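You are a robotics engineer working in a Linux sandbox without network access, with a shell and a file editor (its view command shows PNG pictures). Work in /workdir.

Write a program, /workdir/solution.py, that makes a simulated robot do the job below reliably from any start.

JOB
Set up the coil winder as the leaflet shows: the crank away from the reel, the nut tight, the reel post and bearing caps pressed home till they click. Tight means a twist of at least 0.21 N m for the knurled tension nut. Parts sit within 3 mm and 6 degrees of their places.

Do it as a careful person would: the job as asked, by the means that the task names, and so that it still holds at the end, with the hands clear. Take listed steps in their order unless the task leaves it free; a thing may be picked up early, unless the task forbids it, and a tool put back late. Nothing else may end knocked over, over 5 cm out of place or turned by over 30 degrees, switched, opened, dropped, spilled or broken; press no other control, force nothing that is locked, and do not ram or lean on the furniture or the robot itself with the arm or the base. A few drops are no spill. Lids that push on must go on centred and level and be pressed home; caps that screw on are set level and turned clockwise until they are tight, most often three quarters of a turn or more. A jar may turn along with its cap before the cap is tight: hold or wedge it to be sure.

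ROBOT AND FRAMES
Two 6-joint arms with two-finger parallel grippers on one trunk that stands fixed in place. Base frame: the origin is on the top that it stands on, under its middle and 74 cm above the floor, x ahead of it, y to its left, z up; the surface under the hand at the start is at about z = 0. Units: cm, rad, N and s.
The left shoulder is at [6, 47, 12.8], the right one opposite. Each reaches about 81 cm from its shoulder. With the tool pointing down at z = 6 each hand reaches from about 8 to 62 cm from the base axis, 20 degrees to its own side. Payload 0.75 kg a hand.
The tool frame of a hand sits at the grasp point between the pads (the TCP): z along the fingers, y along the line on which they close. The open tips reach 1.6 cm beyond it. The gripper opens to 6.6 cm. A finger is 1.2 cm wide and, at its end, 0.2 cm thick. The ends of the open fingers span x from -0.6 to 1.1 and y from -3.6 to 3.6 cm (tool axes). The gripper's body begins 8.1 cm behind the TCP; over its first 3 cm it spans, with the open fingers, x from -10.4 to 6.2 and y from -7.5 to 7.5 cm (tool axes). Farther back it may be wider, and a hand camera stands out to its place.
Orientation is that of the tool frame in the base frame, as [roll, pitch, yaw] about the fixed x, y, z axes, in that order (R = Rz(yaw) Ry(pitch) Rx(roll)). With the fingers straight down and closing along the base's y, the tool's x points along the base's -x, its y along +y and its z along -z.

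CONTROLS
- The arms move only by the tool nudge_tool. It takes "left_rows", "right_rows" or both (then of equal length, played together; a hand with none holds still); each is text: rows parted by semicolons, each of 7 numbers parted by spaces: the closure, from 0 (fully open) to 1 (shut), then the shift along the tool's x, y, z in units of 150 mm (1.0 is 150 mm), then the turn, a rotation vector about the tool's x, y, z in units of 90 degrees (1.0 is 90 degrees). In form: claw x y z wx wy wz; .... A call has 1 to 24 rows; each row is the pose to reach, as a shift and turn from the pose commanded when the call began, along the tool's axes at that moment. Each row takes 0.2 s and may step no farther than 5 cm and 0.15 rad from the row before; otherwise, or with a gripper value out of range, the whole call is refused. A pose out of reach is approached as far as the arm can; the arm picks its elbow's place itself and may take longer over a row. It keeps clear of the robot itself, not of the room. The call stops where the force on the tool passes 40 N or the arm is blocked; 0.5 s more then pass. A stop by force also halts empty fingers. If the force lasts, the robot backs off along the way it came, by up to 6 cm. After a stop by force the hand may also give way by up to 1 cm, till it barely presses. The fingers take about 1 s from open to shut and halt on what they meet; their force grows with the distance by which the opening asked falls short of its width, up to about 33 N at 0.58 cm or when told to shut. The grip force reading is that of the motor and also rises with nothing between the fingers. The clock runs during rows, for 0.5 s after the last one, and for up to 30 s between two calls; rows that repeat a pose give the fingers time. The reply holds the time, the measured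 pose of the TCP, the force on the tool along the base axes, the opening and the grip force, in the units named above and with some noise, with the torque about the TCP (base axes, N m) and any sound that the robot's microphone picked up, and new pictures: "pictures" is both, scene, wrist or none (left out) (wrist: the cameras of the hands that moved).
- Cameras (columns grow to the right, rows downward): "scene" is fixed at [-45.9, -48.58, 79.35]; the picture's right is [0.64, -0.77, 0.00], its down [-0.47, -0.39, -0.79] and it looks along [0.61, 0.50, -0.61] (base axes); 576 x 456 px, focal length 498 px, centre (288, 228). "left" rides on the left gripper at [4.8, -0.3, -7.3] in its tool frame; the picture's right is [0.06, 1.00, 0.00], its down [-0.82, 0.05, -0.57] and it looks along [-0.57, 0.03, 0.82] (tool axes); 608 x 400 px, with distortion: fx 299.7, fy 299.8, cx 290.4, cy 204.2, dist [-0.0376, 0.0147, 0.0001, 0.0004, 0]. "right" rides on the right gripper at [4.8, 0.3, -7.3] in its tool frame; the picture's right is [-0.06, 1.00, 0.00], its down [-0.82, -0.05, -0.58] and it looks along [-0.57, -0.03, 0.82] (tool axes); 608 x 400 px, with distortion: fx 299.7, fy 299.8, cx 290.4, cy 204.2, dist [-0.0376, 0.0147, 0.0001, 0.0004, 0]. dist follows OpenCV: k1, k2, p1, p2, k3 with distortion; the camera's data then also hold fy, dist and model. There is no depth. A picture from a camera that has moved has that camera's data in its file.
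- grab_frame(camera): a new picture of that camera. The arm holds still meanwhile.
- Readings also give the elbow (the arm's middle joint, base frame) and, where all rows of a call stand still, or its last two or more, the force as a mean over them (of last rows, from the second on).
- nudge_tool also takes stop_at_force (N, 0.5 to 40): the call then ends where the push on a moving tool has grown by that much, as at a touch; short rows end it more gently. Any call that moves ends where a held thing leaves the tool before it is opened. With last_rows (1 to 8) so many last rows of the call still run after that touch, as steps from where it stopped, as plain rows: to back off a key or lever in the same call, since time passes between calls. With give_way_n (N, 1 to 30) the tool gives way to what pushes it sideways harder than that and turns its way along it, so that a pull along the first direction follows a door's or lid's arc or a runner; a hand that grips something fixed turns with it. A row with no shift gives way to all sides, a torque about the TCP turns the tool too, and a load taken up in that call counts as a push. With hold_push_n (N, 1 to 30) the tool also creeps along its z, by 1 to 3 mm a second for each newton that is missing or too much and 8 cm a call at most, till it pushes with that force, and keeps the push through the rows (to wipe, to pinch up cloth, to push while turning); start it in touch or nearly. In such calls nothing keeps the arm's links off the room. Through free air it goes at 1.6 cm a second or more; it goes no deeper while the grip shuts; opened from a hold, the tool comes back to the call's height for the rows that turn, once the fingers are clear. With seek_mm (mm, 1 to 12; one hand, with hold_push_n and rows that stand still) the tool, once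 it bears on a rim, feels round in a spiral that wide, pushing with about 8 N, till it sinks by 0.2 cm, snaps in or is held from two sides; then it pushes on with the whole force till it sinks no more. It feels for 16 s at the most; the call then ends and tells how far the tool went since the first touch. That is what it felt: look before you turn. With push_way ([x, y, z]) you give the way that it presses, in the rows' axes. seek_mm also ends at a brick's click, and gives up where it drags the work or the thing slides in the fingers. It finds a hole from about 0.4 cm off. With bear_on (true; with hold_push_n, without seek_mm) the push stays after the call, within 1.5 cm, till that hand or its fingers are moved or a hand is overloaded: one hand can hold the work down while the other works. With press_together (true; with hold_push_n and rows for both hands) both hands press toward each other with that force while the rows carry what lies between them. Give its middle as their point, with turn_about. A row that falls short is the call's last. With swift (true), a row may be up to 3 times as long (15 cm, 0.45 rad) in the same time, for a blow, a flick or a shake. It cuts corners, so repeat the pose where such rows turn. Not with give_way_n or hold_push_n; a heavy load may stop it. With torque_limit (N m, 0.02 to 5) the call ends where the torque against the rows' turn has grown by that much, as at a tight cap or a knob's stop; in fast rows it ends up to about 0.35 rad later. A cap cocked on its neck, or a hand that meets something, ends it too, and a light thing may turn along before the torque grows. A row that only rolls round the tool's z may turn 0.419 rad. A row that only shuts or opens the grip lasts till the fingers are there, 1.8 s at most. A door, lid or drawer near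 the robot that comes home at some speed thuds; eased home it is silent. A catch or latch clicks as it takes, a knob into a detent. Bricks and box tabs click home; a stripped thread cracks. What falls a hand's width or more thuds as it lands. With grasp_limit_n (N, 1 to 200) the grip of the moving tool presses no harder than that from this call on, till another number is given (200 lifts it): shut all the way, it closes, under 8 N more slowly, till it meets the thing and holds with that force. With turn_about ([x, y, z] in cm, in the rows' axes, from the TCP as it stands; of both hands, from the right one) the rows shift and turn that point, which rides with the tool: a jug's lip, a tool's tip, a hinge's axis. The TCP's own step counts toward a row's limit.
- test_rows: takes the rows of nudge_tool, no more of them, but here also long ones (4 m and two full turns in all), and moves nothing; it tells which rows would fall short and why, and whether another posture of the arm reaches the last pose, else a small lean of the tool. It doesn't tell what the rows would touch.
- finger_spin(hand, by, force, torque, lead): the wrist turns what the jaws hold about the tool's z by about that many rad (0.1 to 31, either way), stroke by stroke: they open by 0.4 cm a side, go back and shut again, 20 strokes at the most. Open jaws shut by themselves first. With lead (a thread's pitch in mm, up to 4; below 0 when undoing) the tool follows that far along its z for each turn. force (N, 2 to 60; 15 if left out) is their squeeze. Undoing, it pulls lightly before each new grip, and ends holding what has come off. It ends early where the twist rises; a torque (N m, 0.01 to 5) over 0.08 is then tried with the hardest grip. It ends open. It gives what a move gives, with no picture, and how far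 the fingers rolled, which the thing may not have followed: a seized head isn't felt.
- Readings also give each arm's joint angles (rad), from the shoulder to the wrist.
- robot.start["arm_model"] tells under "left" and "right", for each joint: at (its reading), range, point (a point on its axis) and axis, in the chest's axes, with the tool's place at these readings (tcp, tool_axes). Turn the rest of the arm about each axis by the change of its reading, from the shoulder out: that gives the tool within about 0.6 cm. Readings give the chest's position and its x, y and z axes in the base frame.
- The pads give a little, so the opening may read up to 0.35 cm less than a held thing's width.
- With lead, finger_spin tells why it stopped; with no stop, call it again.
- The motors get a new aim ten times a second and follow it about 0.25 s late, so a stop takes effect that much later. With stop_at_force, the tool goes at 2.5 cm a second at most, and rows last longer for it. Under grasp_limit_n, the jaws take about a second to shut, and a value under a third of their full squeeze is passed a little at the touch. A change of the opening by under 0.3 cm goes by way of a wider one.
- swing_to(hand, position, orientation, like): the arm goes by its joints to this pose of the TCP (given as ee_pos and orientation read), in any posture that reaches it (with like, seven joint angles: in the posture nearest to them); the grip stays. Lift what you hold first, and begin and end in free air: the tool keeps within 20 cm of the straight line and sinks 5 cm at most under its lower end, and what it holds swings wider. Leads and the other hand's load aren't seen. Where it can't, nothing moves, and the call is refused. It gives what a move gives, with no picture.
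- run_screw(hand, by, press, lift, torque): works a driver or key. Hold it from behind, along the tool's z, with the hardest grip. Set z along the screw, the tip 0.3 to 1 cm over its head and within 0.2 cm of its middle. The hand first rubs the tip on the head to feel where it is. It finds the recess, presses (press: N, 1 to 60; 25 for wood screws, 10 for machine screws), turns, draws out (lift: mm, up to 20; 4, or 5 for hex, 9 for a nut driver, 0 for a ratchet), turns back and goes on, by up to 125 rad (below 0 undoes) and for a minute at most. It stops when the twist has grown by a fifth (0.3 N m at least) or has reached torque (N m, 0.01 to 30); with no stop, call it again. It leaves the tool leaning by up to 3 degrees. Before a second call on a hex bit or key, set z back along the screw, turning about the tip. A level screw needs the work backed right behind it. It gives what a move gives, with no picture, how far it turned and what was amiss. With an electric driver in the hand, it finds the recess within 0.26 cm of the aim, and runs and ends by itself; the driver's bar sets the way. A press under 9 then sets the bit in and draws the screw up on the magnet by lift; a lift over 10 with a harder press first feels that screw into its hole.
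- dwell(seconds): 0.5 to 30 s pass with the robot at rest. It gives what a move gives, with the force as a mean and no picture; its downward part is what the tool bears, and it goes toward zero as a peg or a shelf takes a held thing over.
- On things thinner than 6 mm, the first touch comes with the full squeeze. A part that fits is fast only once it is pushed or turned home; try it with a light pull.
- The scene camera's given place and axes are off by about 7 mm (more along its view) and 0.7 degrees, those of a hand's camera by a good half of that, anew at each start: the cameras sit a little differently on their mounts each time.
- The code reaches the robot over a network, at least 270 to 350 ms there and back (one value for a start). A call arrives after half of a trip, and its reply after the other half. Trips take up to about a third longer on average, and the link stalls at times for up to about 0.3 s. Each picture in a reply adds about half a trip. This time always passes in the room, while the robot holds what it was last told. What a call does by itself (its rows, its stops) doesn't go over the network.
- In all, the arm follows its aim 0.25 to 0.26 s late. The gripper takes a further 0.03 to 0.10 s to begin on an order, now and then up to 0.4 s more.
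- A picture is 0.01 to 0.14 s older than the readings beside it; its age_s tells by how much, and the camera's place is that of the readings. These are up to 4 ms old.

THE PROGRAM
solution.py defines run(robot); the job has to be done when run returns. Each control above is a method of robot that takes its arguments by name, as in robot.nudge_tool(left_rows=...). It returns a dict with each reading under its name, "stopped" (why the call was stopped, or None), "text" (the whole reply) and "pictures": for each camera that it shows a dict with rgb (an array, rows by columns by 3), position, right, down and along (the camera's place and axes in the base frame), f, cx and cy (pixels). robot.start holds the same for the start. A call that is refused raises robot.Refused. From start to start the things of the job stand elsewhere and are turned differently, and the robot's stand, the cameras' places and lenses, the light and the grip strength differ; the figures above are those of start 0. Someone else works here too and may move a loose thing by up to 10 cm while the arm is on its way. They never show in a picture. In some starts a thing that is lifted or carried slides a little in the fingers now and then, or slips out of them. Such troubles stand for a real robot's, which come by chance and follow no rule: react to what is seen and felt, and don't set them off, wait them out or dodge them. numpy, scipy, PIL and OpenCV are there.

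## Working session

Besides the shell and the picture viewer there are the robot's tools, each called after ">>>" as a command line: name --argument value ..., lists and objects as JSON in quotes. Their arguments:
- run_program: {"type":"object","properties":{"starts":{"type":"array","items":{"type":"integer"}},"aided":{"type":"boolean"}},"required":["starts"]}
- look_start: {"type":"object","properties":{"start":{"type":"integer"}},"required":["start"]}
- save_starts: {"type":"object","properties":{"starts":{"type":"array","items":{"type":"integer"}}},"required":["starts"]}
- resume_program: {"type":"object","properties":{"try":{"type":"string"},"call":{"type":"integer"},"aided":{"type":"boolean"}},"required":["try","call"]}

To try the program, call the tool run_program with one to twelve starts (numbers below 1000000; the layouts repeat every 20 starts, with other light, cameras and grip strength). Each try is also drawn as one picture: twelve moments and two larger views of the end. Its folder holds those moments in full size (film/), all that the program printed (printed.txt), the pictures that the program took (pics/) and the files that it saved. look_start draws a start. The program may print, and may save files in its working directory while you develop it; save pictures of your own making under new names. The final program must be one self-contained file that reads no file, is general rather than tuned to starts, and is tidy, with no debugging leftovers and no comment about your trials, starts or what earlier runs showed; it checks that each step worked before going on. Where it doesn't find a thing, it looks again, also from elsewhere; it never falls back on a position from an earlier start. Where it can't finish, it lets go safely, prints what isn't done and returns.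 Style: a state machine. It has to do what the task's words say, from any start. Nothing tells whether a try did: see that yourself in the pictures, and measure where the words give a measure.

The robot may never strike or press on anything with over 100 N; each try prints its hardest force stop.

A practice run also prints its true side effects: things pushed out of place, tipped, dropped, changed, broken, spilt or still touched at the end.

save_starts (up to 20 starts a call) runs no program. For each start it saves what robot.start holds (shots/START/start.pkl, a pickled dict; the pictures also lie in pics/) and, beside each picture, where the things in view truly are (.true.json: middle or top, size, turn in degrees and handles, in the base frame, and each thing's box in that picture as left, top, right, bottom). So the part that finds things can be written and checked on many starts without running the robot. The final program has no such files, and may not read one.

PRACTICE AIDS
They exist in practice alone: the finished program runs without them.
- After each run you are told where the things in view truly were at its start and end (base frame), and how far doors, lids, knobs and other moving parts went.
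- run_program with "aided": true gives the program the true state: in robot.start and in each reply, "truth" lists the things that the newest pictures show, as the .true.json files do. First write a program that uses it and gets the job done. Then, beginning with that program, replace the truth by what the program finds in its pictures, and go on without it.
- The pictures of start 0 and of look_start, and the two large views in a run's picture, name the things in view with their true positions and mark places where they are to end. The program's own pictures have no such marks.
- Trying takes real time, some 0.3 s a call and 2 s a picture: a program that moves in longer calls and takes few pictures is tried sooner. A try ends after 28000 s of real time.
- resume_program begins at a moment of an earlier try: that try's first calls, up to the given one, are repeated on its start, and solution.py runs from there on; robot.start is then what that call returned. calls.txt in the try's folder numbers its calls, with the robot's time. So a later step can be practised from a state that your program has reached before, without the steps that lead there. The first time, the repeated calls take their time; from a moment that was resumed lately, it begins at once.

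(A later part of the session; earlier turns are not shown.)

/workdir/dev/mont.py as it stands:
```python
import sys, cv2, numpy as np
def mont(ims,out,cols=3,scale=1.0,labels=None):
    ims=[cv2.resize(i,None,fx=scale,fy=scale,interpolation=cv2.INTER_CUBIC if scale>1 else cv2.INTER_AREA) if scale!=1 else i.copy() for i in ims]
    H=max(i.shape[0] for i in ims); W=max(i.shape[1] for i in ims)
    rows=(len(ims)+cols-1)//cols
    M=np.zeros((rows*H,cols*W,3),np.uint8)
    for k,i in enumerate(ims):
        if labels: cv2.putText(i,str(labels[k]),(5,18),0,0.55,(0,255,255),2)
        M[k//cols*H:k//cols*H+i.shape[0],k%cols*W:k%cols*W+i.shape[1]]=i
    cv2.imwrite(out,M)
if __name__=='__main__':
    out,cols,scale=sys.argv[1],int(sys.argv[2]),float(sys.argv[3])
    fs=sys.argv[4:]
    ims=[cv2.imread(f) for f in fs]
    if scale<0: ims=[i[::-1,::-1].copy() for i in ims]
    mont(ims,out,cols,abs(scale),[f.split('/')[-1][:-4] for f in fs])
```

```bash
cd /workdir; sed -n 1090,1520p solution.py
```

```text
        fine = np.vstack([arm.rows_between(a, b, 1.5) for a, b in legs])
        along = np.cumsum(norm(np.diff(fine, axis=0, prepend=[start]) * [40, 40, 30, 20, 20, 4]))
        wanted = np.minimum(1.5, np.minimum(room[0] + 0.15 * along, room[1] + 0.15 * (along[-1] - along)) - 0.2)
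        spare = (bench.clearance(arm, fine, spheres, skip) - wanted).min()
        if spare > best[0]:
            best = spare, [row for a, b in legs for row in arm.rows_between(a, b)]
        if spare >= 0:
            break
    return best[1]


# ---------------------------------------------------------------------------------- planning a move

LEANS = np.add.outer([0, 90, 180, 270], [0, 10, -10, 20, -20, 35, -35, 40, -40, 45]).ravel() * DEG
# Roomy, tight and shallow grips: the spare opening, how far the hand stays back, and the cost.
GRIPS = [(1.6, 0, 0), (0.7, 0, 0.7), (0.6, 0.45, 1.5)]
EASY_MOVE, EXTRA_MOVE = 3.0, 2.5
LIFT = 4.0
SIGHT = rot(-25 * DEG * Y) @ Z


@dataclass
class Move:
    """Takes a part from `source` to `target`, with the tool at `hold` in the part's frame."""
    part: Part
    arm: Arm
    source: Pose
    hold: Pose
    width: float
    opening: float
    cost: float
    target: Pose = None
    to_seat: bool = False


def cheapest(moves):
    return min(filter(None, moves), key=lambda move: move.cost, default=None)


def workable(tools, slant=5.5 * DEG):
    """Which tool poses point down enough and close along a level line."""
    return (tools.R[..., 2, 2] < -math.cos(57 * DEG)) & (abs(tools.R[..., 2, 1]) < slant)


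def hand_costs(bench, arm, tools, opening, lift, skip=()):
    """How awkward each tool pose is, counting the way up from it; infinite where it is impossible."""
    spheres = hand_spheres(opening)
    low, high = arm.model.joints_for(tools), arm.model.joints_for(tools + lift * Z)
    low[np.isnan(high)] = high[np.isnan(low)] = np.nan
    gap = np.minimum(bench.clearance(arm, low, spheres, skip), bench.clearance(arm, high, spheres, skip))
    stretch = norm(tools.p + lift * Z - HAND_LENGTH * tools.R[..., 2] - arm.model.shoulder)
    roll = np.maximum(abs(low[:, 5]), abs(high[:, 5]))
    bend = np.minimum(low[:, 4], high[:, 4])
    cost = 4 * np.exp(-gap / 0.3) - 0.2 * gap + 0.2 * np.maximum(stretch - 55, 0)
    cost += 0.8 * np.maximum(stretch - 57, 0)
    cost += 0.05 * roll + 2 * np.maximum(0.6 - bend, 0) + np.maximum(abs(low[:, 3]) - 1, 0) + arm.dislike(tools)
    possible = (gap > 0) & (stretch < WRIST_REACH - 0.9) & (roll < 2.85) & (abs(low[:, 3]) < 1.7)
    return np.where(possible & (bend > 0.3 - bench.leeway / 4), cost, np.inf)


def lean_costs(tools):
    return 1.5 * np.arccos(np.clip(-tools.R[..., 2, 2], -1, 1)) + 8 * abs(tools.R[..., 2, 1])


def holds(kind, pose, leeway):
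    """Ways to pinch a part: the poses that it may be taken to have, the tool's pose for each, and the width."""
    poses = pose @ kind.turnings
    if kind.reversible and abs(pose.R[2, 2]) < 0.99:
        poses = Pose.stack([*poses, *(poses @ Pose(kind.solid.height * Z, rot(math.pi * X)))])
    floor = pose(kind.solid.corners)[:, 2].min()
    slant = ((25 if kind.turns == 2 else 5.5) + 40 * leeway) * DEG
    pinches = [pinch for pinch in kind.pinches if leeway or pinch[1] is not Z]
    for (height, direction, width), lean in itertools.product(pinches, LEANS):
        axes = turn_onto(Y, direction) @ rot(lean * Y) @ TOOL_DOWN
        hold, spheres = Pose(height * Z - axes @ PAD, axes), hand_spheres(width)
        sources, body = poses[workable(poses @ hold, slant)], spheres[:, 3] > 1
        if len(sources.p) and (kind.solid.distance(hold(spheres[body, :3])) > spheres[body, 3] + 0.5).all():
            tools = sources @ hold
            lowest = placed(tools, spheres[:12])[..., 2].min(-1, keepdims=True)
            yield sources, tools + np.maximum(floor + 0.13 - lowest, 0) * Z, width


def pickups(bench, arms, part, pose, skip=()):
    """The best way to take a part from a pose for each arm, pinch and lean, cheapest first."""
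    moves = []
    for (sources, tools, width), arm in itertools.product(holds(part.kind, pose, bench.leeway), arms):
        options, backward = [], unit(tools.R[..., 2] * [1, 1, 0.01]) * [-1, -1, 0]
        for spare, back, penalty in GRIPS:
            opening, hands = min(width + spare, FULL_OPENING), tools + back * backward
            costs = penalty + lean_costs(hands) + hand_costs(bench, arm, hands, opening, LIFT, [part, *skip])
            k = costs.argmin()
            if costs[k] < np.inf:
                options.append(Move(part, arm, sources[k], sources[k].inv() @ hands[k], width, opening, costs[k]))
        moves += filter(None, [cheapest(options)])
    return sorted(moves, key=lambda move: move.cost)


def deliver(bench, moves, places, lift):
    """The cheapest of the pickups completed by one of the places, or None."""
    best = None
    for move in moves:
        if best and move.cost - 0.6 > best.cost:
            break
        targets = places[workable(places @ move.hold)]
        tools = targets @ move.hold
        askew = abs(np.cross(unit((tools.p - move.arm.model.shoulder) * [1, 1, 0]), tools.R[..., 1])[:, 2])
        costs = move.cost + 0.4 * askew + lean_costs(tools) + hand_costs(
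            bench, move.arm, tools, min(move.width + 0.9, FULL_OPENING), lift, [move.part])
        if costs.min(initial=np.inf) < (best.cost if best else np.inf):
            best = replace(move, cost=costs.min(), target=targets[costs.argmin()])
    return best


def free_spots(bench, part, up):
    """Level places between the arms, well apart and best first, with room for a part to rest."""
    radius = norm(part.kind.resting(up, (0, 0, 0))(part.kind.solid.corners)[:, :2]).max()
    spots = bench.floor(floor_grid(((8, -30), (41, 31)), 1.5).reshape(-1, 3))
    rims = bench.floor(spots[:, None] + circle(radius + 1.5, count=12))
    holes = bench.pose([(*hole, 0) for hole in (POST_SOCKET, *PIN_HOLES, *UPRIGHT_SOCKETS)])
    room = np.minimum(bench.clutter.distance(spots), norm(spots[:, None] - holes).min(1) - 0.5)
    for piece, pose in bench.obstacles([part]):
        room = np.where(spots[:, 2] < pose(piece.corners)[:, 2].max() - 0.2,
                        np.minimum(room, piece.distance(pose.inv()(spots + 0.4 * Z))), room)
    good = (room > radius + 1.5) & (rims[..., 2] == spots[:, 2:]).all(1)
    order = np.argsort(0.25 * norm(spots[:, :2] - [19, 0]) - np.minimum(room - radius, 4))
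    chosen = []
    for spot in spots[order[good[order]]]:
        if all(norm(spot - other) > 7 for other in chosen):
            chosen.append(spot)
    return chosen[:7]


def set_downs(bench, moves, part, ways=None):
    """Moves that put a part on a free spot, in so many of its ways to rest, upright first."""
    turnings = even_turns(36 if part.kind.turns > 2 else 2)
    for up in part.kind.ups[:ways] if moves else ():
        for spot in free_spots(bench, part, up):
            for yaws in np.arange(0, 360, 20).reshape(1 if up is Z else 6, -1) * DEG:
                places = Pose.stack([part.kind.resting(up, spot, yaw) for yaw in yaws])[:, None] @ turnings
                move = deliver(bench, moves, places, LIFT)
                if move:
                    yield move


def put_aside(bench, arms, part):
    """The move that takes a part out of another's way, or None."""
    move = cheapest(itertools.islice(set_downs(bench, pickups(bench, arms, part, part.pose), part), 4))
    return move and replace(move, cost=50)


def plan(bench, arms, part, step):
    """The next move toward a step's seat: straight there, to a free spot first, or a neighbour out of the way."""
    seat, lift = bench.pose @ step.seat @ part.kind.turnings, step.depth + 2
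    others = sorted(set(bench.loose()) - {part}, key=lambda other: norm(other.middle - part.middle))
    from_seat = [part.kind.solid.distance((seat[0].inv() @ other.pose)(other.kind.solid.inner)).min()
                 for other in others]
    if min(from_seat, default=np.inf) < 0.5:
        return put_aside(bench, arms, others[np.argmin(from_seat)])
    moves = pickups(bench, arms, part, part.pose)
    best = deliver(bench, moves, seat, lift)
    best = best and replace(best, to_seat=True)
    roundabout = []
    for count, first in enumerate(set_downs(bench, moves, part)):
        if best and best.cost < EASY_MOVE + 0.8 * count:
            break
        second = deliver(bench, pickups(bench, arms, part, first.target), seat, lift)
        roundabout.append(first)
        best = cheapest([best, second and replace(first, cost=first.cost + EXTRA_MOVE + second.cost)])
    if roundabout and not best and min(from_seat, default=np.inf) < 3:
        best = put_aside(bench, arms, others[np.argmin(from_seat)])
    for first in sorted(roundabout, key=lambda move: move.cost + 5 * move.target.tilt):
        better_ways = 2 if first.target.tilt > 135 * DEG else 1
        if not best and next(set_downs(bench, pickups(bench, arms, part, first.target), part, better_ways), None):
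            best = replace(first, cost=30)
    for other in others[:3]:
        if not best and len(pickups(bench, arms, part, part.pose, [other])) > len(moves):
            best = put_aside(bench, arms, other)
    return best


def viewpoints(bench, arms, point, distance, slant, count, attainable):
    """An arm, and tool poses from which its camera sees a point from different sides."""
    sides = np.arange(0, 360, 15) * DEG
    axes = rot(sides[:, None] * Z) @ TOOL_DOWN @ rot((25 * DEG - slant) * Y)
    options = []
    for arm in arms:
        tools = Pose(point - axes @ (arm.model.mount.p + distance * SIGHT), axes)
        costs, chosen, total = hand_costs(bench, arm, tools, FULL_OPENING, 1), [], 0
        while len(chosen) < count and costs.min() < 1.5 + len(chosen):
            k = costs.argmin()
            if attainable(arm, tools[k]):
                chosen.append(k)
                total += costs[k] - 10
                apart = abs(wrap(sides - sides[k]))
                costs = costs + np.where(apart < 0.6, np.inf, np.maximum(1.5 - apart, 0))
            costs[k] = np.inf
        chosen.sort(key=lambda k: arm.joints_for(tools[k])[5])
        options.append((total, arm, [tools[k] for k in chosen]))
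    return min(options, key=lambda option: option[0])[1:]


# -------------------------------------------------------------------------------- finding the parts

CELL = 1 / 3
LEVELS = 0.8 * np.arange(1, 10)
BENCH_AREA = ((-6, -62), (58, 62))
ON_FLOOR = np.array([1, 1, 0.004, 0.0005, 0.0005, 0.3])
IN_HAND = np.array([0.07, 0.07, 0.04, 0.007, 0.007, 0.007])


def floor_grid(area, cell=CELL):
    (x0, y0), (x1, y1) = area
    return np.stack(np.broadcast_arrays(np.arange(x0, x1, cell)[:, None], np.arange(y0, y1, cell), 0.0), -1)


def votes(views, colours, points, unseen=0.0):
    """For each colour the share of the views, near ones counting more, in which each point has it."""
    total, weight = np.float32(0.02 * unseen), np.float32(0.02)
    for view in views:
        local = view.local(points).astype(np.float32)
        pixels = view.lens.project(local).astype(np.float32)
        nearness = (sample(view.free, pixels) == 255) * (local[..., 2] > 2) * (900 / (local ** 2).sum(-1))
        total = total + nearness / 255 * np.array([sample(view.colours[colour], pixels) for colour in colours])
        weight = weight + nearness
    return total / weight


def template(kind, up):
    """Level slices that are positive in a resting part and negative round it."""
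    reach = math.ceil(kind.solid.radius + 1.5)
    grid = floor_grid(((-reach, -reach), (reach + CELL / 2, reach + CELL / 2))) + LEVELS[:, None, None, None] * Z
    inside = kind.solid.distance(kind.resting(up, (0, 0, 0)).inv()(grid)) < 0.05
    inside = inside[inside.any((1, 2))]
    around = np.array([abs(CELL * ndimage.distance_transform_edt(~level) - 1) < 0.5 for level in inside])
    return (inside / inside.sum() - 0.8 * around / around.sum()).astype(np.float32)


def guesses(kind, up, agreed, floor, vacant, most):
    """Poses in which a part may rest, from where the views agree on its colour."""
    slices = template(kind, up)
    middle = np.subtract(slices.shape[1:], 1) / 2
    yaws = np.arange(0, 1 if kind.turns > 2 and up is Z else 180, 12)
    for flip in (0,) if kind.reversible or abs(up[2]) == 1 else (0, 180):
        turns = [cv2.getRotationMatrix2D(middle, float(yaw + flip), 1) for yaw in yaws]
        scores = np.array([sum(cv2.filter2D(level, -1, cv2.warpAffine(shape, turn, shape.shape))
                               for level, shape in zip(agreed, slices)) for turn in turns])
        best = scores.max(0) * vacant
        peaks = np.argwhere((best == ndimage.maximum_filter(best, 7)) & (best > 0.1))
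        for i, j in sorted(peaks, key=lambda peak: -best[tuple(peak)])[:most]:
            yield kind.resting(up, floor[i, j], (yaws[scores[:, i, j].argmax()] + flip) * DEG)


def views_of(bench, part, views, most=6, share=0.5):
    """The nearest views that show a good share of a part."""
    points, hidden = part.pose(part.kind.solid.inner), bench.hider(part)
    near = sorted(views, key=lambda view: norm(view.pose.p - part.middle))
    shown = (view for view in near if view.shows(points).mean() > share and hidden(points, view).mean() < 1 - share)
    return list(itertools.islice(shown, most))


def spill(part, view):
    """The share of the band round a part's outline that has the part's colour too."""
    corners = cv2.convexHull(view.project(part.corners).astype(np.float32))[:, 0]
    sides = np.roll(corners, -1, 0) - corners
    band = corners + sides * np.array([0.2, 0.5, 0.8])[:, None, None] + 4 * unit(sides)[:, ::-1] * [1, -1]
    return np.average(sample(view.colours[part.kind.colour], band).mean(0), weights=norm(sides) + 1e-6) / 255


def likeness(kind, fit, views):
    """From 0 to 1, how well both the edges and the colour of a fitted part agree with the views."""
    share = votes(views, [kind.colour], fit.pose(kind.solid.inner)).mean()
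    if kind.colour not in ("brass", "blue", "orange"):
        return float(fit.support * ramp(share, 0.03, 0.3))
    spilt = np.mean([spill(Part(kind, fit.pose), view) for view in views])
    return float(fit.support * ramp(share, 0.1, 0.65) * (1 - spilt))


def best_fit(bench, part, views, spread=0.0, reaches=(6, 3, 2), sigma=ON_FLOOR, toll=0.0):
    """Fits a resting part from starts up to `spread` cm off, at a toll for each cm; gives its likeness and the fit."""
    steps = [np.zeros(6)]
    if spread:
        steps += [np.r_[shift, 0, 0, 0] for shift in circle(spread, count=6)]
        if part.kind.turns == 2 or not part.on_end:
            steps += [np.r_[0, 0, 0, 0, 0, spread * turn] for turn in (-0.8, -0.4, 0.4, 0.8)]
    fits = [fit_shape(part.kind.solid, Pose(part.middle).moved(step) @ Pose(-part.middle) @ part.pose,
                      views, sigma, reaches, bench.hider(part)) for step in steps]
    return max(((likeness(part.kind, fit, views), fit) for fit in fits),
               key=lambda pair: pair[0] - toll * norm(pair[1].pose.p - part.pose.p))


def floor_sigma(part):
    """How a resting part may differ from its pose, as far as a view from above can tell."""
    return ON_FLOOR * [1, 1, 1, 1, 1, 0.001 if part.kind.turns > 2 and part.on_end else 1]


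def in_hand(part, view, toll):
    """The fit of a part in the fingers; it is taken to have slid only where that fits better by `toll`."""
    options = []
    for slide, way in itertools.product(np.arange(-0.75, 2.6, 0.25), (view.tool.R[:, 2], -Z)):
        sigma = IN_HAND * [1, 1, 2 if slide else 1, 1, 1, 1]
        axes = turn_onto(view.tool.R[:, 2], way) @ view.tool.R
        fit = fit_shape(part.kind.solid, part.pose + slide * way, [view], sigma, (6, 3, 2, 2), axes=axes)
        options.append((fit.support - toll * bool(slide), fit))
    return max(options, key=lambda option: option[0])[1]


def tumbled(bench, kind, views, area, step=0.5, count=2700):
    """Poses in which a fallen part may lean or lie on other things.

    Random poses climb toward the free room that has the part's colour; the best are fitted by their edges.
    """
    solid, chance = kind.solid, np.random.default_rng(views[0].image[0, :9].ravel())
    room = floor_grid(area, step)[:, :, None] + np.arange(0, 12, step)[:, None] * Z
    cells, agreed = room.reshape(-1, 3), votes(views, [kind.colour], room)[0] ** 2
    agreed *= (bench.gap(cells[:, None], np.zeros(1)) > 0).reshape(agreed.shape) & (bench.clutter.distance(room) > 0)
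    cloud = (solid.bounds.half + 1.2) * chance.uniform(-1, 1, (600, 3))
    outer = cloud[abs(solid.distance(cloud + solid.middle) - 0.8) < 0.4][:len(solid.inner)]
    probes = np.vstack([solid.inner - solid.middle, outer])
    weights = np.repeat([1, -0.8], [len(solid.inner), len(outer)])

    def merit(states):
        points = probes @ rot(-states[:, 3:]) + states[:, None, :3]
        return ndimage.map_coordinates(agreed, np.moveaxis((points - cells[0]) / step, -1, 0), order=1) @ weights

    odds = np.maximum(agreed - 1.5 * ndimage.gaussian_filter(agreed, 3 / step), 1e-5).ravel().astype(float) ** 2
    states = np.c_[chance.choice(cells, count, p=odds / odds.sum()), Rotation.random(count, chance).as_rotvec()]
    for size in (0.8, 0.5, 0.3):
        merits = merit(states)
        for _ in range(10):
            others = states + size * chance.normal(size=states.shape) / np.repeat([1, solid.radius], 3)
            gained = merit(others)
            states, merits = np.where((gained > merits)[:, None], others, states), np.maximum(gained, merits)
        states = states[np.argsort(-merits)[:len(states) // 3]]
    for state in states[:30]:
        part = Part(kind, Pose().moved(state) @ Pose(-solid.middle))
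        near = views_of(bench, part, views)
        if len(near) > 1:
            fit = fit_shape(solid, part.pose, near, FREE, (12, 8, 4, 2), bench.hider(part))
            if fit.support > 0.5:
                yield fit.pose


def covered(views, floor):
    """Where hardly a view shows the bare bench or plate."""
    return votes(views, ["wood", "green"], floor).sum(0) < 0.25


def overlap(part, other):
    inner = other.pose.inv()(part.pose(part.kind.solid.inner))
    return (other.kind.solid.distance(inner) < 0).mean() > 0.08


def find_parts(bench, views, area, likely):
    """Adds the missing parts that the views show within an area: first the plain ones, then the doubtful.

    `likely` lists kinds with poses off the floor that are tried as well; once the bench is mapped, so is any pose.
    """
    floor, colours = bench.floor(floor_grid(area)), list({kind.colour for kind in bench.missing()})
    agreed = dict(zip(colours, np.stack([votes(views, colours, floor + height * Z) for height in LEVELS], 1)))
    bulk = CELL * ndimage.distance_transform_edt(covered(views, floor)) > 4
    beside_bulk = CELL * ndimage.distance_transform_edt(~bulk) > 4
    for most, spread, least in ((5, 0, 0.68), (12, 0.5, 0.52)):
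        vacant = beside_bulk & (bench.gap((floor + 0.9 * Z).reshape(-1, 1, 3), np.zeros(1)) > 0).reshape(bulk.shape)
        vacant &= bench.clutter.distance(floor + 14 * Z) > 0
        tries = [Part(kind, pose) for kind in bench.missing() for up in kind.ups
                 for pose in guesses(kind, up, agreed[kind.colour], floor, vacant, most)]
        if spread and bench.clutter.field is not None:
            tries += [Part(kind, pose, -0.08) for kind in bench.missing()
                      for pose in tumbled(bench, kind, views, area)]
        found = []
        for part in tries + [Part(kind, pose, 0.15) for kind, pose in likely if kind in bench.missing()]:
            near = views_of(bench, part, views)
            if len(near) > 1:
                score, fit = best_fit(bench, part, near)
                if spread and score > 0.22:
                    score, fit = best_fit(bench, part, near, spread)
                doubts = sum(overlap(phantom, Part(part.kind, fit.pose)) for phantom in bench.phantoms)
                found.append(Part(part.kind, fit.pose, score + part.likeness - 0.04 * doubts))
        for part in sorted(found, key=lambda part: -part.likeness):
            if part.likeness > least and part.kind in bench.missing() and not any(
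                    overlap(part, other) or overlap(other, part) for other in bench.parts):
                bench.parts.append(part)


def bare_wood(bench, view):
    """A copy of a view with the known things blanked out and only broad patches counted as wood."""
    view = copy.copy(view)
    view.colours = {"wood": cv2.morphologyEx(view.colours["wood"], cv2.MORPH_OPEN, np.ones((7, 7)))}
    view.free = view.free.copy()
    for piece, pose in bench.obstacles(()):
        corners = view.local(pose(piece.corners))
        if corners[:, 2].min() > 1:
            outline = cv2.convexHull(view.lens.project(corners).round().astype(np.int32))
            cv2.fillPoly(view.free, [outline], 0)
            cv2.polylines(view.free, [outline], True, 0, 9)
    return view


class Clutter:
    """The room that the leaflet, the wall and other things may fill, carved out of the survey's views."""
    STEP, AREA = 0.5, ((19, -74), (66, 74))

    def __init__(self):
        self.field = None

    def carve(self, bench, views):
        """Takes away the room that the views show to be empty or to be filled by known things."""
        views = [bare_wood(bench, view) for view in views]
        floor, heights = floor_grid(self.AREA, self.STEP), np.arange(0, 32, self.STEP)
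        filled = votes(views, ["wood"], floor, unseen=1)[0] < 0.25
        labels = ndimage.label(filled)[0]
        filled &= np.bincount(labels.ravel())[labels] > 30
        leaflet, top = self.leaflet_top(filled, floor, bench.pose.p[1]), np.zeros(filled.shape)
        for height in heights:
            filled[filled] = votes(views, ["wood"], floor[filled] + height * Z)[0] < 0.25
            top += self.STEP * filled
        empty = heights >= np.where(leaflet > 0, leaflet, top)[..., None]
        field = (self.STEP * (ndimage.distance_transform_edt(empty) - 0.5)).astype(np.float32)
        self.field = field if self.field is None else np.maximum(self.field, field)

    @staticmethod
    def leaflet_top(filled, floor, middle):
        """The height of the leaflet, which leans back from a straight foot behind the plate; zero beside it."""
        front = floor[filled.argmax(0), np.arange(filled.shape[1]), :2].astype(np.float32)
        aside = abs(front[:, 1] - middle)
        along, point = cv2.fitLine(front[aside < 16], cv2.DIST_L1, 0, 0.01, 0.01).reshape(2, 2)
        back = np.sign(along[1]) * np.array([along[1], -along[0]])
        foot = front[(abs((front - point) @ back) < 0.8) & (aside < 28) & filled.any(0)] @ along
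        if len(foot) < 50:
            return np.zeros(filled.shape)
        within = abs(floor[..., :2] @ along - (foot.min() + foot.max()) / 2) < np.ptp(foot) / 2 + 0.5
```

```bash
cd /workdir; sed -n 1520,2090p solution.py
```

```text
        within = abs(floor[..., :2] @ along - (foot.min() + foot.max()) / 2) < np.ptp(foot) / 2 + 0.5
        return within * np.clip(0.8 + 1.85 * (floor[..., :2] - point) @ back, 0, 28)

    def distance(self, points):
        if self.field is None:
            return np.full(points.shape[:-1], np.inf)
        cells = (points - np.r_[self.AREA[0], 0]) / self.STEP
        return ndimage.map_coordinates(self.field, np.moveaxis(cells, -1, 0), order=1, mode="nearest")


# ------------------------------------------------------------------- going about and looking around

# Places of the left hand for its survey, mirrored for the right: distance and azimuth from the
# shoulder, and the hand's turn from that azimuth (degrees).
SURVEY = [(28, -10, 60), (22, -30, 120), (34, -40, 90), (34, -50, 60), (40, -50, 35), (28, -30, 20),
          (34, -60, 10), (28, -60, -30), (34, -60, -60), (34, -60, -90), (28, -40, -120), (24, -10, -120)]
# Attitudes in which it calibrates on the plate: turn, pitch and roll (degrees), and the camera's height.
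CALIBRATION = [(-130, 0, 0, 19), (-80, -15, 12, 24), (-40, 0, -15, 19), (0, -20, 0, 25),
               (-15, 0, 0, 18), (30, 0, 15, 20), (80, -15, -12, 24), (130, 0, 0, 19)]
PLAIN, DOUBTFUL, ABSENT = 0.68, 0.45, 0.25


def around(point, reach):
    return point[:2] - reach, point[:2] + reach


class Crew:
    """Both arms, taking turns at the bench."""

    def __init__(self, robot):
        self.arms = [Arm(robot, "right"), Arm(robot, "left")]
        self.bench, self.overview = Bench(self.arms), []

    def travel(self, arm, q, **options):
        spheres, skip = hand_spheres(max(arm.opening, options.get("opening", 0))), []
        if arm.load:
            load, skip = part_spheres(arm.load.kind.solid), [arm.load]
            spheres = np.vstack([spheres, np.c_[arm.held(load[:, :3]), load[:, 3]]])
        for stops in ([arm.goal, q], [arm.goal, arm.joints_for(arm.parking), q]):
            legs = [route(self.bench, arm, *ends, spheres, skip) for ends in itertools.pairwise(stops)]
            if all(legs):
                arm.bias = np.zeros(6)
                return arm.follow(np.vstack(legs), **options)
        raise Setback(f"the {arm.name} arm has no clear way")

    def park(self, but=None):
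        for arm in self.arms:
            if arm is not but and norm(arm.tool.p - arm.parking.p) > 4:
                self.travel(arm, arm.joints_for(arm.parking))

    def attainable(self, arm, tool, opening=FULL_OPENING, drop=0.0):
        """Whether a hand can get over a pose and come down on it; near its shoulder the robot is asked, too."""
        parking, last = arm.joints_for(arm.parking), arm.joints_for(Pose.stack([tool + drop * Z, tool]))
        way = route(self.bench, arm, parking, last[0], hand_spheres(opening))
        allowed = bool(way)
        if way and norm((tool.p - arm.model.shoulder)[:2]) < 26:
            self.park()
            if arm.opening_asked != opening:
                arm.grip(opening)
            allowed = arm.allows(np.vstack([way, last]))
        if not allowed:
            arm.shunned.append((tool, REFUSED))
        return allowed

    def view_from(self, arm, pose, **options):
        self.park(but=arm)
        self.travel(arm, arm.joints_for(pose), rest=2, picture=True, **options)
        return arm.look()

    def survey(self, arm, turn=0.0):
        """Views of an arm's half of the bench."""
        views = []
        for distance, azimuth, yaw in np.array(SURVEY) * [1, arm.side * DEG, arm.side * DEG]:
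            place = arm.model.shoulder * [1, 1, 0] + rot(azimuth * Z) @ [distance, 0, 24]
            views.append(self.view_from(arm, Pose(place, rot((azimuth + yaw + turn) * Z) @ TOOL_DOWN),
                                        opening=FULL_OPENING))
        return views

    def plate_views(self, arm, middle):
        """Views of the plate with every joint of the wrist in many positions."""
        views = []
        for yaw, pitch, roll, height in np.array(CALIBRATION) * [arm.side * DEG, DEG, arm.side * DEG, 1]:
            for aside in range(6, 20):
                point = middle + arm.side * aside * Y
                way = point - arm.model.shoulder
                axes = rot((math.atan2(way[1], way[0]) + yaw) * Z) @ rot(-pitch * Y) @ rot(roll * X) @ TOOL_DOWN
                sight = axes @ [-0.3, 0, 0.95]
                pose = Pose(point + sight * height / sight[2] - axes @ arm.model.mount.p, axes)
                if not np.isnan(arm.model.joints_for(Pose.stack([pose, pose + 1.5 * unit(way * [1, 1, 0])]))).any():
                    views.append(self.view_from(arm, pose, opening=FULL_OPENING))
                    break
        return views

    def plate_sightings(self, views, poses):
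        fits = [(view, fit_shape(PLATE, pose, [view], FREE, (20, 12, 6, 3, 2)))
                for view, pose in zip(views, poses) if pose]
        fits.sort(key=lambda pair: -pair[1].support)
        return [sighting(view, self.bench, fit) for view, fit in fits if fit.support > 0.7]

    def locate_plate(self, arm, views, near):
        """Calibrates an arm on the plate, which lies roughly at `near`, either way round; gives its sightings."""
        seen = max((self.plate_sightings(views, [search_plate([view], guess) for view in views])
                    for guess in near @ even_turns(2)), key=len)
        if len(seen) > 2:
            found = arm.model.tool(seen[0].q) @ arm.model.mount @ seen[0].pose
            self.bench.pose = level_pose(*found.p[:2], PLATE_TOP, found.yaw)
            calibrate([arm], seen)
            for view in views:
                view.update()
            seen = self.plate_sightings(views, itertools.repeat(self.bench.pose))
        if len(seen) < 5:
            arm.model.errors *= 0
            raise Setback(f"the {arm.name} camera saw too little of the base plate")
        return seen

    def learn_wood(self, views):
        """Takes each camera's colour of the bench top as its reference."""
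        points = self.bench.floor(floor_grid(((5, -50), (42, 50)), 1))
        points = points[points[..., 2] == 0]
        for arm in self.arms:
            seen = [sample(view.image, view.project(points))[view.shows(points)] for view in views if view.arm is arm]
            arm.wood = np.median(tones(np.vstack(seen)), 0)

    def views_round(self, point, distance, slant, count):
        arm, tools = viewpoints(self.bench, self.arms, point, distance, slant, count, self.attainable)
        return [self.view_from(arm, tool, opening=FULL_OPENING) for tool in tools]

    def view_before(self, arm, part, tool, opening):
        """A steep view of a part, with the hand turned much as in the pose `tool` and drawn back from it."""
        sight = tool.R @ SIGHT
        steeper = rot(max(math.acos(-sight[2]) - 33 * DEG, 0) * unit(np.cross(Z, sight))) @ tool.R
        tools = Pose.stack([Pose(part.middle - axes @ (arm.model.mount.p + distance * SIGHT), axes)
                            for axes in (steeper, tool.R) for distance in (12, 13.5, 15, 17, 19, 22)])
        q = arm.model.joints_for(tools) + 0 * arm.model.joints_for(tools + Z)
        clear = (self.bench.clearance(arm, q, hand_spheres(FULL_OPENING)) > 0.8) & (arm.dislike(tools) < REFUSED / 2)
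        clear &= placed(tools, hand_spheres(FULL_OPENING)[:12])[..., 2].min(-1) > part.corners[:, 2].max() + 1
        for k in np.flatnonzero(clear):
            if self.attainable(arm, tools[k]):
                return self.view_from(arm, tools[k], opening=FULL_OPENING)
        return self.view_from(arm, tool + LIFT * Z, opening=opening)

    def forget_gone(self, views):
        """Takes the loose parts off the record that the views should show and do not."""
        for part in self.bench.loose():
            near = [view for view in views_of(self.bench, part, views, share=0.8)
                    if norm(view.pose.p - part.middle) < 30]
            if near and best_fit(self.bench, part, near, 0.4)[0] < ABSENT:
                self.bench.parts.remove(part)

    def look_for_parts(self, views, area, likely=()):
        self.forget_gone(views)
        if views and self.bench.missing():
            find_parts(self.bench, views, area, [(MANDREL, self.bench.pose @ IN_CRADLE), *likely])
            if any(self.bench.clutter.distance(part.corners).min() < 1 for part in self.bench.loose()):
                self.bench.clutter.carve(self.bench, self.overview)

    def examine(self, part):
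        """Finds a part afresh from nearby; what cannot be found again was no part."""
        views = self.views_round(part.middle, 13 + part.kind.solid.radius, 30 * DEG, 3)
        if len(views) > 1:
            self.bench.parts.remove(part)
            known = list(self.bench.parts)
            self.look_for_parts(views, around(part.middle, 5 + part.kind.solid.radius))
            for found in set(self.bench.parts) - set(known):
                found.examined = True
            if not any(overlap(part, other) for other in self.bench.parts):
                self.bench.phantoms.append(part)
        part.examined = True

    def find_foot(self, post):
        """Finds how the square foot under the post's flange is turned; tells whether that worked."""
        views = self.views_round(post.pose(0.8 * Z), 14, (56 if post.on_end else 30) * DEG, 3)
        if not views:
            return False
        post.pose = best_fit(self.bench, post, views, 0.5)[1].pose
        hidden, inward = self.bench.hider(post), post.pose.inv()

        def not_foot(points, view):
            return hidden(points, view) | (inward(points)[:, 2] > 1.4)

        fits = [fit_shape(POST.solid, post.pose @ level_pose(0, 0, 0, yaw * DEG), views,
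                          [0.03, 0.03, 0.03, 0.001, 0.001, 0.2], (4, 2, 2), not_foot, post.pose.R)
                for yaw in range(0, 90, 10)]
        best = max(fits, key=lambda fit: fit.support)
        post.pose = best.pose
        return best.support > DOUBTFUL


# -------------------------------------------------------------------------------- the state machine

# How far a part is shifted (x, y) and its rim is turned each time that it is offered to its seat.
TAPS = [(0, 0, 0), (0, 0, 0.06), (0.05, 0.07, -0.06), (0, 0, 0), (-0.1, 0.05, -0.06), (0.03, -0.12, 0.06),
        (0.15, 0, 0), (0, 0.17, 0.1), (-0.14, -0.12, -0.1)]
NUT_TWIST, NUT_TIGHT = 0.35, 0.28
LIGHT_GRIP, HARD_GRIP = 12, 200
STROKE = np.linspace(2.7, -2.2, 7)
MOST_TRIES, MOST_PLANS = 30, 25
LOST_IN_HAND = 0.35


class Job:
    """Each state is a method that does its work, checks it, and returns the next state."""

    def __init__(self, robot):
        self.crew = Crew(robot)
        self.arms, self.bench = self.crew.arms, self.crew.bench
        self.steps, self.hints = list(LEAFLET), []
        self.move = self.seat = self.foot_seen = self.lost_at = None
        self.tries = self.taps = self.surveys = self.nut_turns = 0

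    @property
    def step(self):
        return self.steps[0]

    def count_try(self):
        self.tries += 1
        return self.tries <= MOST_TRIES

    def lift_from(self, point):
        """How far the hand must rise from a point to get a part free, which is farther out of the seat."""
        at_seat = self.move and norm((point - self.bench.pose(self.step.seat.p))[:2]) < 1.5
        return self.step.depth + 2 if at_seat else LIFT

    def calibrate(self):
        """Finds the plate, calibrates both arms on it, and maps the bench."""
        if not self.count_try():
            return self.finish
        if self.tries > 1:
            self.arms.reverse()
        survey, sightings = [], []
        for arm in self.arms:
            arm.swing(arm.joints_for(arm.parking))
        for arm in self.arms:
            wide = self.crew.survey(arm, 0.3 * math.sin(2 * (self.tries - 1)))
            plate = self.bench.pose if sightings else search_plate(wide)
            if plate is None:
                raise Setback("the base plate was not found")
            views = self.crew.plate_views(arm, plate.p)
            find_mount(arm, views + wide)
            sightings += self.crew.locate_plate(arm, views, plate)
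            survey += wide + views
        calibrate(self.arms, sightings)
        for view in survey:
            view.update()
        self.crew.learn_wood(survey)
        self.crew.overview = survey
        self.crew.look_for_parts(survey, BENCH_AREA)
        self.bench.clutter.carve(self.bench, survey)
        self.tries = 0
        return self.choose

    def choose(self):
        """Plans the next move toward the leaflet's next step."""
        if not self.steps or not self.count_try():
            return self.finish
        if any(part.kind is NUT and part.fitted for part in self.bench.parts) and self.step.kind is NUT:
            return self.reach_nut
        for part in self.bench.loose():
            unsure = part.likeness < PLAIN + (0 if part.on_end else 0.1)
            if unsure and not part.examined and part in self.bench.parts:
                self.crew.examine(part)
        parts = [part for part in self.bench.loose() if part.kind is self.step.kind]
        if not parts or (self.bench.missing() and (self.hints or self.surveys < 2)):
            return self.search
        self.hints = []
        if self.step.kind is POST and self.foot_seen is not parts[0]:
            if not self.crew.find_foot(parts[0]):
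                return self.lose(parts[0])
            self.foot_seen = parts[0]
        self.move = self.next_move(parts)
        if not self.move:
            print(f"No way was found to take the {self.step.kind.name}; looking again.")
            self.bench.phantoms.append(parts[0])
            self.bench.leeway = min(self.bench.leeway + 0.25, 0.5)
            return self.lose(parts[0])
        self.move.part.pose = self.move.source
        self.move.arm.shunned.append((self.move.source @ self.move.hold, TRIED))
        return self.look

    def next_move(self, parts):
        """The best of the planned moves that the hand can get to, or None."""
        for _ in range(MOST_PLANS):
            move = cheapest(plan(self.bench, self.arms, part, self.step) for part in parts)
            if not move or self.crew.attainable(move.arm, move.source @ move.hold, move.opening, LIFT):
                return move
        return None

    def lose(self, part):
        """Takes a part off the record, to be searched for round the place where it last was."""
        self.bench.parts.remove(part)
        self.hints = [(part.middle, 30, 20), (part.middle, 20, 11)]
        if self.move and part is self.move.part:
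            self.lost_at = part.middle
        return self.choose

    def search(self):
        """Looks for missing parts, first round where they last were and then all over the bench."""
        likely = [(self.step.kind, self.bench.pose @ self.step.seat)]
        if self.hints:
            point, distance, reach = self.hints.pop()
            views = self.crew.views_round(self.bench.floor(point) + Z, distance, 25 * DEG, 4)
            self.crew.look_for_parts(views, around(point, reach), likely)
        else:
            self.surveys += 1
            turn = 0.4 * math.sin(2 * self.surveys)
            self.crew.overview = [view for arm in self.arms for view in self.crew.survey(arm, turn)]
            self.crew.look_for_parts(self.crew.overview, BENCH_AREA, likely)
            if self.lost_at is not None:
                self.hints = [(self.lost_at + rot(2.4 * self.surveys * Z) @ (6 * X), 22, 14)]
        return self.choose

    def look(self):
        """Locates the part from just above its grip; it or its neighbours may have been moved."""
        move, part = self.move, self.move.part
        view = self.crew.view_before(move.arm, part, part.pose @ move.hold, move.opening)
        score, fit = best_fit(self.bench, part, [view], 0.5, (10, 5, 2, 2), floor_sigma(part), 0.2)
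        if score < DOUBTFUL:
            return self.lose(part)
        before, neighbours = part.corners, self.bench.loose()
        part.pose = fit.pose
        self.crew.forget_gone([view])
        self.hints = [(other.middle, 24, 14) for other in neighbours if other not in self.bench.parts]
        if norm(part.corners - before).max() > 0.6:
            self.foot_seen = None
            return self.choose
        return self.choose if self.hints else self.pick

    def pick(self):
        """Puts the fingers round the part, sees that it is still between them, grips it and lifts it."""
        move, part, arm = self.move, self.move.part, self.move.arm
        tool = part.pose @ move.hold
        arm.grip(move.opening)
        self.crew.travel(arm, arm.joints_for(tool + (LIFT - 0.5) * Z), rest=2)
        for height in (2.2, 1.0, 0.5, 0.2, 0):
            if not arm.gets_to(tool + height * Z, 0.45 + 0.1 * height, picture=not height):
                self.lose(part)
                raise Setback(f"the fingers did not get round the {part.kind.name}")
        score, _ = best_fit(self.bench, part, [arm.look()], 0, (8, 3, 2), floor_sigma(part) * [0.1, 0.1, 1, 1, 1, 0.1])
        if score < ABSENT:
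            arm.rise(LIFT)
            return self.lose(part)
        arm.grip(move.width + 0.4)
        arm.grip(0)
        if not arm.grips(move.width):
            self.lose(part)
            raise Setback(f"the fingers did not close on the {part.kind.name}")
        planned = move.hold.inv()
        arm.held = arm.gripped = planned.moved((arm.tool.inv() @ part.pose).minus(planned) * [1, 0, 1, 0, 1, 0])
        arm.load = part
        arm.rise(self.lift_from(part.pose.p))
        return self.carry

    def carry(self):
        """Brings the part over its place, and sees how it sits in the fingers and where the plate is."""
        move, part, arm = self.move, self.move.part, self.move.arm
        height = self.step.depth + 1.8 if move.to_seat else LIFT - 0.5
        view = self.crew.view_from(arm, move.target @ arm.held.inv() + height * Z)
        if arm.opening < EMPTY or (move.to_seat and not arm.grips(move.width)):
            raise Setback(f"the {part.kind.name} is not in the grip as it was")
        part.pose = view.tool @ arm.gripped
        expected, fit = view.tool @ arm.held, in_hand(part, view, 0.12 if self.taps % 3 == 1 else 0.22)
        if move.to_seat and fit.support < LOST_IN_HAND:
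            raise Setback(f"the {part.kind.name} cannot be made out in the grip")
        part.pose, arm.held = fit.pose, view.tool.inv() @ fit.pose
        if norm(part.pose.p - expected.p) > 0.5 and self.count_try():
            return self.carry
        arm.learn()
        if not move.to_seat:
            return self.set_down
        plate = fit_shape(PLATE, self.bench.pose, [view], [0.1, 0.1, 0.002, 1e-4, 1e-4, 1e-3], (6, 3, 2),
                          self.bench.hider(None))
        self.seat = plate.pose @ self.bench.pose.inv() @ move.target if plate.support > 0.7 else move.target
        return self.insert

    def set_down(self):
        move, arm = self.move, self.move.arm
        tool = move.target @ arm.held.inv()
        arm.settle(tool, (1.2, 0.7))
        arm.sink(tool, 2)
        self.release()
        self.foot_seen = None
        return self.choose

    def release(self):
        move, arm = self.move, self.move.arm
        arm.press(0)
        arm.grip(min(move.width + 0.8, FULL_OPENING))
        arm.load, move.part.pose = None, move.target
        arm.rise(max(LIFT, self.step.depth + 2 if move.to_seat else 0) - 0.2)

    def insert(self):
        """Offers the part to its seat and lets it slide down; where it meets the rim, it is offered anew."""
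        part, arm, depth = self.move.part, self.move.arm, self.step.depth
        x, y, turn = TAPS[self.taps % len(TAPS)]
        yaw = turn / norm((part.corners - part.pose.p)[:, :2]).max()
        tool = self.seat.moved(np.array([x, y, 0, 0, 0, yaw])) @ arm.held.inv()
        self.taps, arm.clicks = self.taps + 1, 0
        last_offer = self.taps % 3 == 0
        arm.settle(tool + (depth + 0.25) * Z)
        height = arm.sink(tool, 3, depth - 2.2)
        for force in (3, 5, 7):
            on_rim = height > depth - 0.12
            if height < 0.25 or arm.clicks > 0 or (on_rim and (force > 3 or not last_offer)):
                break
            arm.wiggle(force, 0.08 + 0.012 * force)
            height = arm.sink(tool, force, depth - 2.2)
        if height < -0.75:
            raise Setback(f"the {part.kind.name} met no seat")
        if height < min(0.75, depth - 0.4) or arm.clicks > 0:
            return self.press
        arm.press(0)
        arm.rise(max(depth + 1.5 - height, 1))
        if last_offer:
            arm.shunned.append((tool, 2 * TRIED))
            raise Setback(f"the {part.kind.name} did not go into its seat")
        return self.carry

    def press(self):
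        """Presses the part home, till it clicks if it is one that does."""
        arm = self.move.arm
        arm.press(7)
        for force in (11, 15, 19, 24) if self.step.clicks else ():
            if arm.clicks > 0:
                break
            arm.wiggle(force, 0.08)
        self.release()
        return self.check

    def check(self):
        """Looks whether the part sits in its seat."""
        move, part, arm = self.move, self.move.part, self.move.arm
        views = [self.crew.view_before(arm, part, move.target @ move.hold, arm.opening_asked)]
        for more in (True, False):
            score, fit = best_fit(self.bench, part, views, 0, (10, 5, 2, 2), [0.03, 0.03, 0.5, 0.02, 0.02, 0.02])
            miss = norm(fit.pose(part.kind.solid.middle) - part.middle)
            if score > DOUBTFUL and miss < 0.28:
                break
            if not more:
                return self.lose(part)
            views += self.crew.views_round(part.middle, 13 + part.kind.solid.radius, 45 * DEG, 2)
        if self.step.clicks and arm.clicks < 1:
            raise Setback(f"the {part.kind.name} did not click home")
        part.fitted = True
        return self.reach_nut if part.kind is NUT else self.advance

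    def nut_grips(self, turns):
        """The joint angles with which the hand grips the nut, at turns about the post."""
        nut, arm = self.move.part, self.move.arm
        way = nut.pose.p - arm.model.shoulder
        axes = rot((math.atan2(way[1], way[0]) + np.array(turns))[..., None] * Z) @ TOOL_DOWN
        return arm.joints_for(Pose(nut.pose.p + NUT.pinches[0][0] * Z - axes @ PAD, axes))

    def reach_nut(self):
        arm = self.move.arm
        above = arm.model.tool(self.nut_grips(STROKE[0])) + 3 * Z
        self.crew.park(but=arm)
        self.crew.travel(arm, arm.joints_for(above), opening=self.move.width + 1.4)
        return self.run_nut

    def holds_nut(self):
        nut, arm = self.move.part, self.move.arm
        return arm.grips(self.move.width) and norm((arm.tool(PAD) - nut.pose.p)[:2]) < 0.35

    def grip_nut(self, force):
        arm = self.move.arm
        arm.settle(arm.model.tool(self.nut_grips(STROKE[0])), (0.4, 0))
        arm.grip(0, grasp_limit_n=force)
        if not self.holds_nut():
            raise Setback("the fingers are not round the nut")

    def wind_back(self, turn):
        """Lets go of the nut at a turn of the hand, and goes back to the start of the stroke."""
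        arm = self.move.arm
        arm.press(0)
        arm.grip(self.move.width + 1.4, grasp_limit_n=HARD_GRIP)
        arm.follow(self.nut_grips(np.linspace(turn, STROKE[0], 2 + int(3 * (STROKE[0] - turn)))), swift=True, rest=1)

    def run_nut(self):
        """Runs the nut down by one stroke in a light grip, or till it begins to resist."""
        nut, arm = self.move.part, self.move.arm
        if self.nut_turns * NUT_PITCH > 2 * NUT_TRAVEL:
            print("The nut does not get tight.")
            return self.finish
        self.grip_nut(LIGHT_GRIP)
        for first, last in itertools.pairwise(STROKE):
            arm.follow(self.nut_grips(np.linspace(first, last, 7)[1:]))
            self.nut_turns += (first - last) / (2 * math.pi)
            nut.pose = self.move.target + min(self.nut_turns * NUT_PITCH, NUT_TRAVEL) * -Z
            resists = arm.twist_felt > 0.14 or not self.holds_nut()
            if resists:
                break
        self.wind_back(last)
        return self.tighten if resists or self.nut_turns * NUT_PITCH > NUT_TRAVEL else self.run_nut

    def tighten(self):
        """Twists the nut in the hardest grip, and feels whether it is tight."""
        arm = self.move.arm
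        self.grip_nut(HARD_GRIP)
        start = arm.q[5]
        tight = arm.twist(NUT_TWIST) > NUT_TIGHT and self.holds_nut()
        if tight:
            arm.press(12)
        self.wind_back(STROKE[0] - abs(arm.q[5] - start))
        if not tight:
            return self.run_nut
        arm.rise(3.5)
        return self.advance

    def advance(self):
        self.steps.pop(0)
        self.tries = self.taps = self.bench.leeway = 0
        for arm in self.arms:
            arm.shunned = []
        return self.choose

    def recover(self):
        """Gets the hands into free air after a setback; a part that is still held is sent to a free spot."""
        if not self.count_try():
            return self.finish
        for arm in self.arms:
            if arm.load and arm.opening < EMPTY:
                arm.load.pose = arm.tool @ arm.held
                self.lose(arm.load)
                arm.load = None
            if not arm.load and arm.opening_asked == 0:
                arm.grip(min(max(arm.opening + 0.5, self.move.opening), FULL_OPENING), grasp_limit_n=HARD_GRIP)
            if arm.tool.p[2] < 15:
                arm.rise(self.lift_from(arm.tool(PAD)))
            if not arm.aim_known:
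                self.crew.travel(arm, arm.joints_for(arm.parking))
                arm.swing(arm.goal)
        if not self.crew.overview:
            return self.calibrate
        if not (self.move and self.move.arm.load):
            return self.choose
        move = replace(self.move, to_seat=False)
        self.move = next(set_downs(self.bench, [move], move.part), replace(move, target=move.source))
        move.part.likeness, move.part.examined = 0.0, False
        return self.carry

    def finish(self):
        """Puts down what is still held and takes both hands clear."""
        for arm in self.arms:
            if arm.load:
                lowest = (arm.tool @ arm.held)(arm.load.kind.solid.corners)[:, 2].min()
                arm.load = None
                arm.sink(arm.tool + lowest * -Z, 2)
                arm.press(0)
                arm.grip(min(arm.opening + 1, FULL_OPENING))
                arm.rise(LIFT)
        self.crew.park()

    def report(self):
        if self.steps:
            print("Not done:", ", ".join(step.kind.name for step in self.steps))
        else:
            print("The coil winder is set up.")


def run(robot):
    job = Job(robot)
    state = job.calibrate
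    while state:
        try:
            state = state()
        except (Setback, ValueError, robot.Refused) as setback:
            print(f"Setback in state {state.__name__}: {setback}")
            state = None if state == job.finish else job.recover
    job.report()
```

```bash
cd /workdir; head -5 runs/036_start202/calls.txt; grep -n -i "stopp\|reach\|thud\|snap\|click" runs/036_start202/calls.txt | cut -c1-260 | head -30; ls runs/036_start202; ls runs/036_start202/pics | wc -l; cat dev/lg.py dev/sheet.py
```

```text
1 2.8 s swing_to
2 4.3 s swing_to
3 7.0 s nudge_tool
4 9.6 s nudge_tool
5 12.3 s nudge_tool
calls.txt
film
film.png
pics
printed.txt
solution.py
324
import sys; sys.path.insert(0,'/workdir/dev')
import pickle, glob, json, re, os
from core import *
from mont import mont
np.set_printoptions(precision=3,suppress=True,linewidth=200)
def rdir(run): return glob.glob(f'/workdir/runs/{run}')[0]
def readlog(run,pics=False):
    d=rdir(run); L=[]; f=open(d+'/log2.pkl','rb')
    while True:
        try: L.append(pickle.load(f))
        except Exception: break
    if pics:
        F={h:sorted(glob.glob(f'{d}/pics/*_{h}.png'),key=lambda s:int(os.path.basename(s).split('_')[0])) for h in('left','right','scene')}
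        for n,k,r in L:
            for h,p in r['pictures'].items():
                if F[h]: p['file']=F[h].pop(0); p['rgb']=cv2.imread(p['file'])[...,::-1]
    return L
import core
class NS:
    def __init__(s,**k): s.__dict__.update(k)
def crop(v,c,size,out=300,draw=None):
    px=v.project(np.array(c,float)); s=out/(size*300/v.local(np.array(c,float))[2]); A=np.array([[-s,0,out/2+s*px[0]],[0,-s,out/2+s*px[1]]])
    im=cv2.warpAffine(np.ascontiguousarray(v.image[...,::-1]),A,(out,out),flags=cv2.INTER_CUBIC)
    for pts,col in draw or []:
        if len(pts):
            for p in v.project(pts)@A[:,:2].T+A[:,2]: cv2.circle(im,(int(p[0]*8),int(p[1]*8)),5,col,-1,cv2.LINE_AA,3)
    return im
def ck(run,name):
    f=sorted(glob.glob(f'/workdir/runs/{run}/ck/*{name}*.pkl'))[0]; return core.undump(f,None)
def cpic(b,extra=()):
    h=(b.clutter.field<0).sum(-1)*.5; im=cv2.applyColorMap((h*8).clip(0,255).astype(np.uint8),cv2.COLORMAP_JET); im[h==0]=255; im=cv2.resize(im,None,fx=3,fy=3,interpolation=cv2.INTER_NEAREST)
    im=np.vstack([np.full((150,im.shape[1],3),245,np.uint8),im]); o=np.array(Clutter.AREA[0])-[25,0]
    for pc,P in b.obstacles(()): cv2.polylines(im,[cv2.convexHull((((P(pc.corners)[:,:2]-o)*6+1)[:,::-1]).astype(np.int32))],True,(0,0,0))
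    return np.ascontiguousarray(im[::-1,::-1])
def shown(run,job,n,tag=''):
    f=open(rdir(run)+'/shown.pkl','rb'); out=[]
    while True:
        try: d=pickle.load(f)
        except Exception: return out
        if (n is None or d['n']==n) and tag in d['tag']:
            v=View([a for a in job.arms if a.name==d['arm']][0],np.zeros((400,608,3),np.uint8),d['q'],d['opening']); v.image=cv2.imdecode(d['png'],1); v.d=d; v.poses=[Pose(*p) for p in d['poses']]; out.append(v)
import sys,glob,cv2,numpy as np,os
run,a,b=sys.argv[1],int(sys.argv[2]),int(sys.argv[3]); cols=int(sys.argv[4]) if len(sys.argv)>4 else 5
fs=[f for f in sorted(glob.glob(f'/workdir/runs/{run}/pics/*.png')) if a<=int(os.path.basename(f).split('_')[0])<=b]
w=1500//cols; h=w*400//608
ims=[]
for f in fs:
    im=cv2.resize(cv2.imread(f),(w,h),interpolation=cv2.INTER_AREA); cv2.putText(im,os.path.basename(f)[:-4],(3,14),0,0.45,(0,255,255),1); ims.append(im)
while len(ims)%cols: ims.append(ims[0]*0)
cv2.imwrite('/workdir/v/sheet.png',np.vstack([np.hstack(ims[i:i+cols]) for i in range(0,len(ims),cols)]))
```

```bash
cd /workdir; ls runs/036_start202/pics | grep png | tr '\n' ' '; ./py dev/sheet.py 036_start202 190 400 6
```

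```text
000_left.png 000_right.png 000_scene.png 003_right.png 005_right.png 006_right.png 008_right.png 009_right.png 010_right.png 012_right.png 013_right.png 015_right.png 016_right.png 017_right.png 019_right.png 020_right.png 022_right.png 023_right.png 025_right.png 026_right.png 028_right.png 029_right.png 031_right.png 034_left.png 035_left.png 037_left.png 038_left.png 040_left.png 041_left.png 042_left.png 044_left.png 045_left.png 047_left.png 048_left.png 049_left.png 051_left.png 052_left.png 054_left.png 055_left.png 057_left.png 058_left.png 059_left.png 061_left.png 064_left.png 065_left.png 066_left.png 072_left.png 074_left.png 075_left.png 081_left.png 091_left.png 095_left.png 097_right.png 098_right.png 099_right.png 101_right.png 102_right.png 103_right.png 104_right.png 105_right.png 107_right.png 108_right.png 109_right.png 110_right.png 111_left.png 112_left.png 114_left.png 115_left.png 116_left.png 117_left.png 118_left.png 119_left.png 121_left.png 122_left.png 123_left.png 124_left.png 130_left.png 137_left.png 143_left.png 161_left.png 168_left.png 175_left.png 192_left.png 193_left.png 194_left.png 195_left.png 201_left.png 203_left.png 210_left.png 217_left.png 223_left.png 244_left.png 245_left.png 252_left.png 257_left.png 284_left.png 290_right.png 298_right.png 302_right.png 316_left.png 323_left.png 328_left.png 355_left.png 362_left.png 363_left.png 365_left.png 371_left.png 379_left.png 383_left.png 395_left.png 408_right.png 409_right.png 410_right.png 412_right.png 414_right.png 415_right.png 417_left.png 425_left.png 429_left.png 449_left.png 455_left.png 462_left.png 467_left.png 500_left.png 501_left.png 508_left.png 512_left.png 540_left.png 546_left.png 553_left.png 558_left.png 580_left.png 582_left.png 589_left.png 595_left.png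 610_left.png 740_left.png 747_left.png 752_left.png 783_left.png 784_left.png 791_left.png 796_left.png 809_right.png 816_right.png 821_right.png 839_right.png 841_right.png 848_right.png 852_right.png 871_right.png 873_right.png 880_right.png 884_right.png 900_right.png 902_left.png 910_left.png 914_left.png 924_left.png 931_left.png 936_left.png 952_left.png 
```

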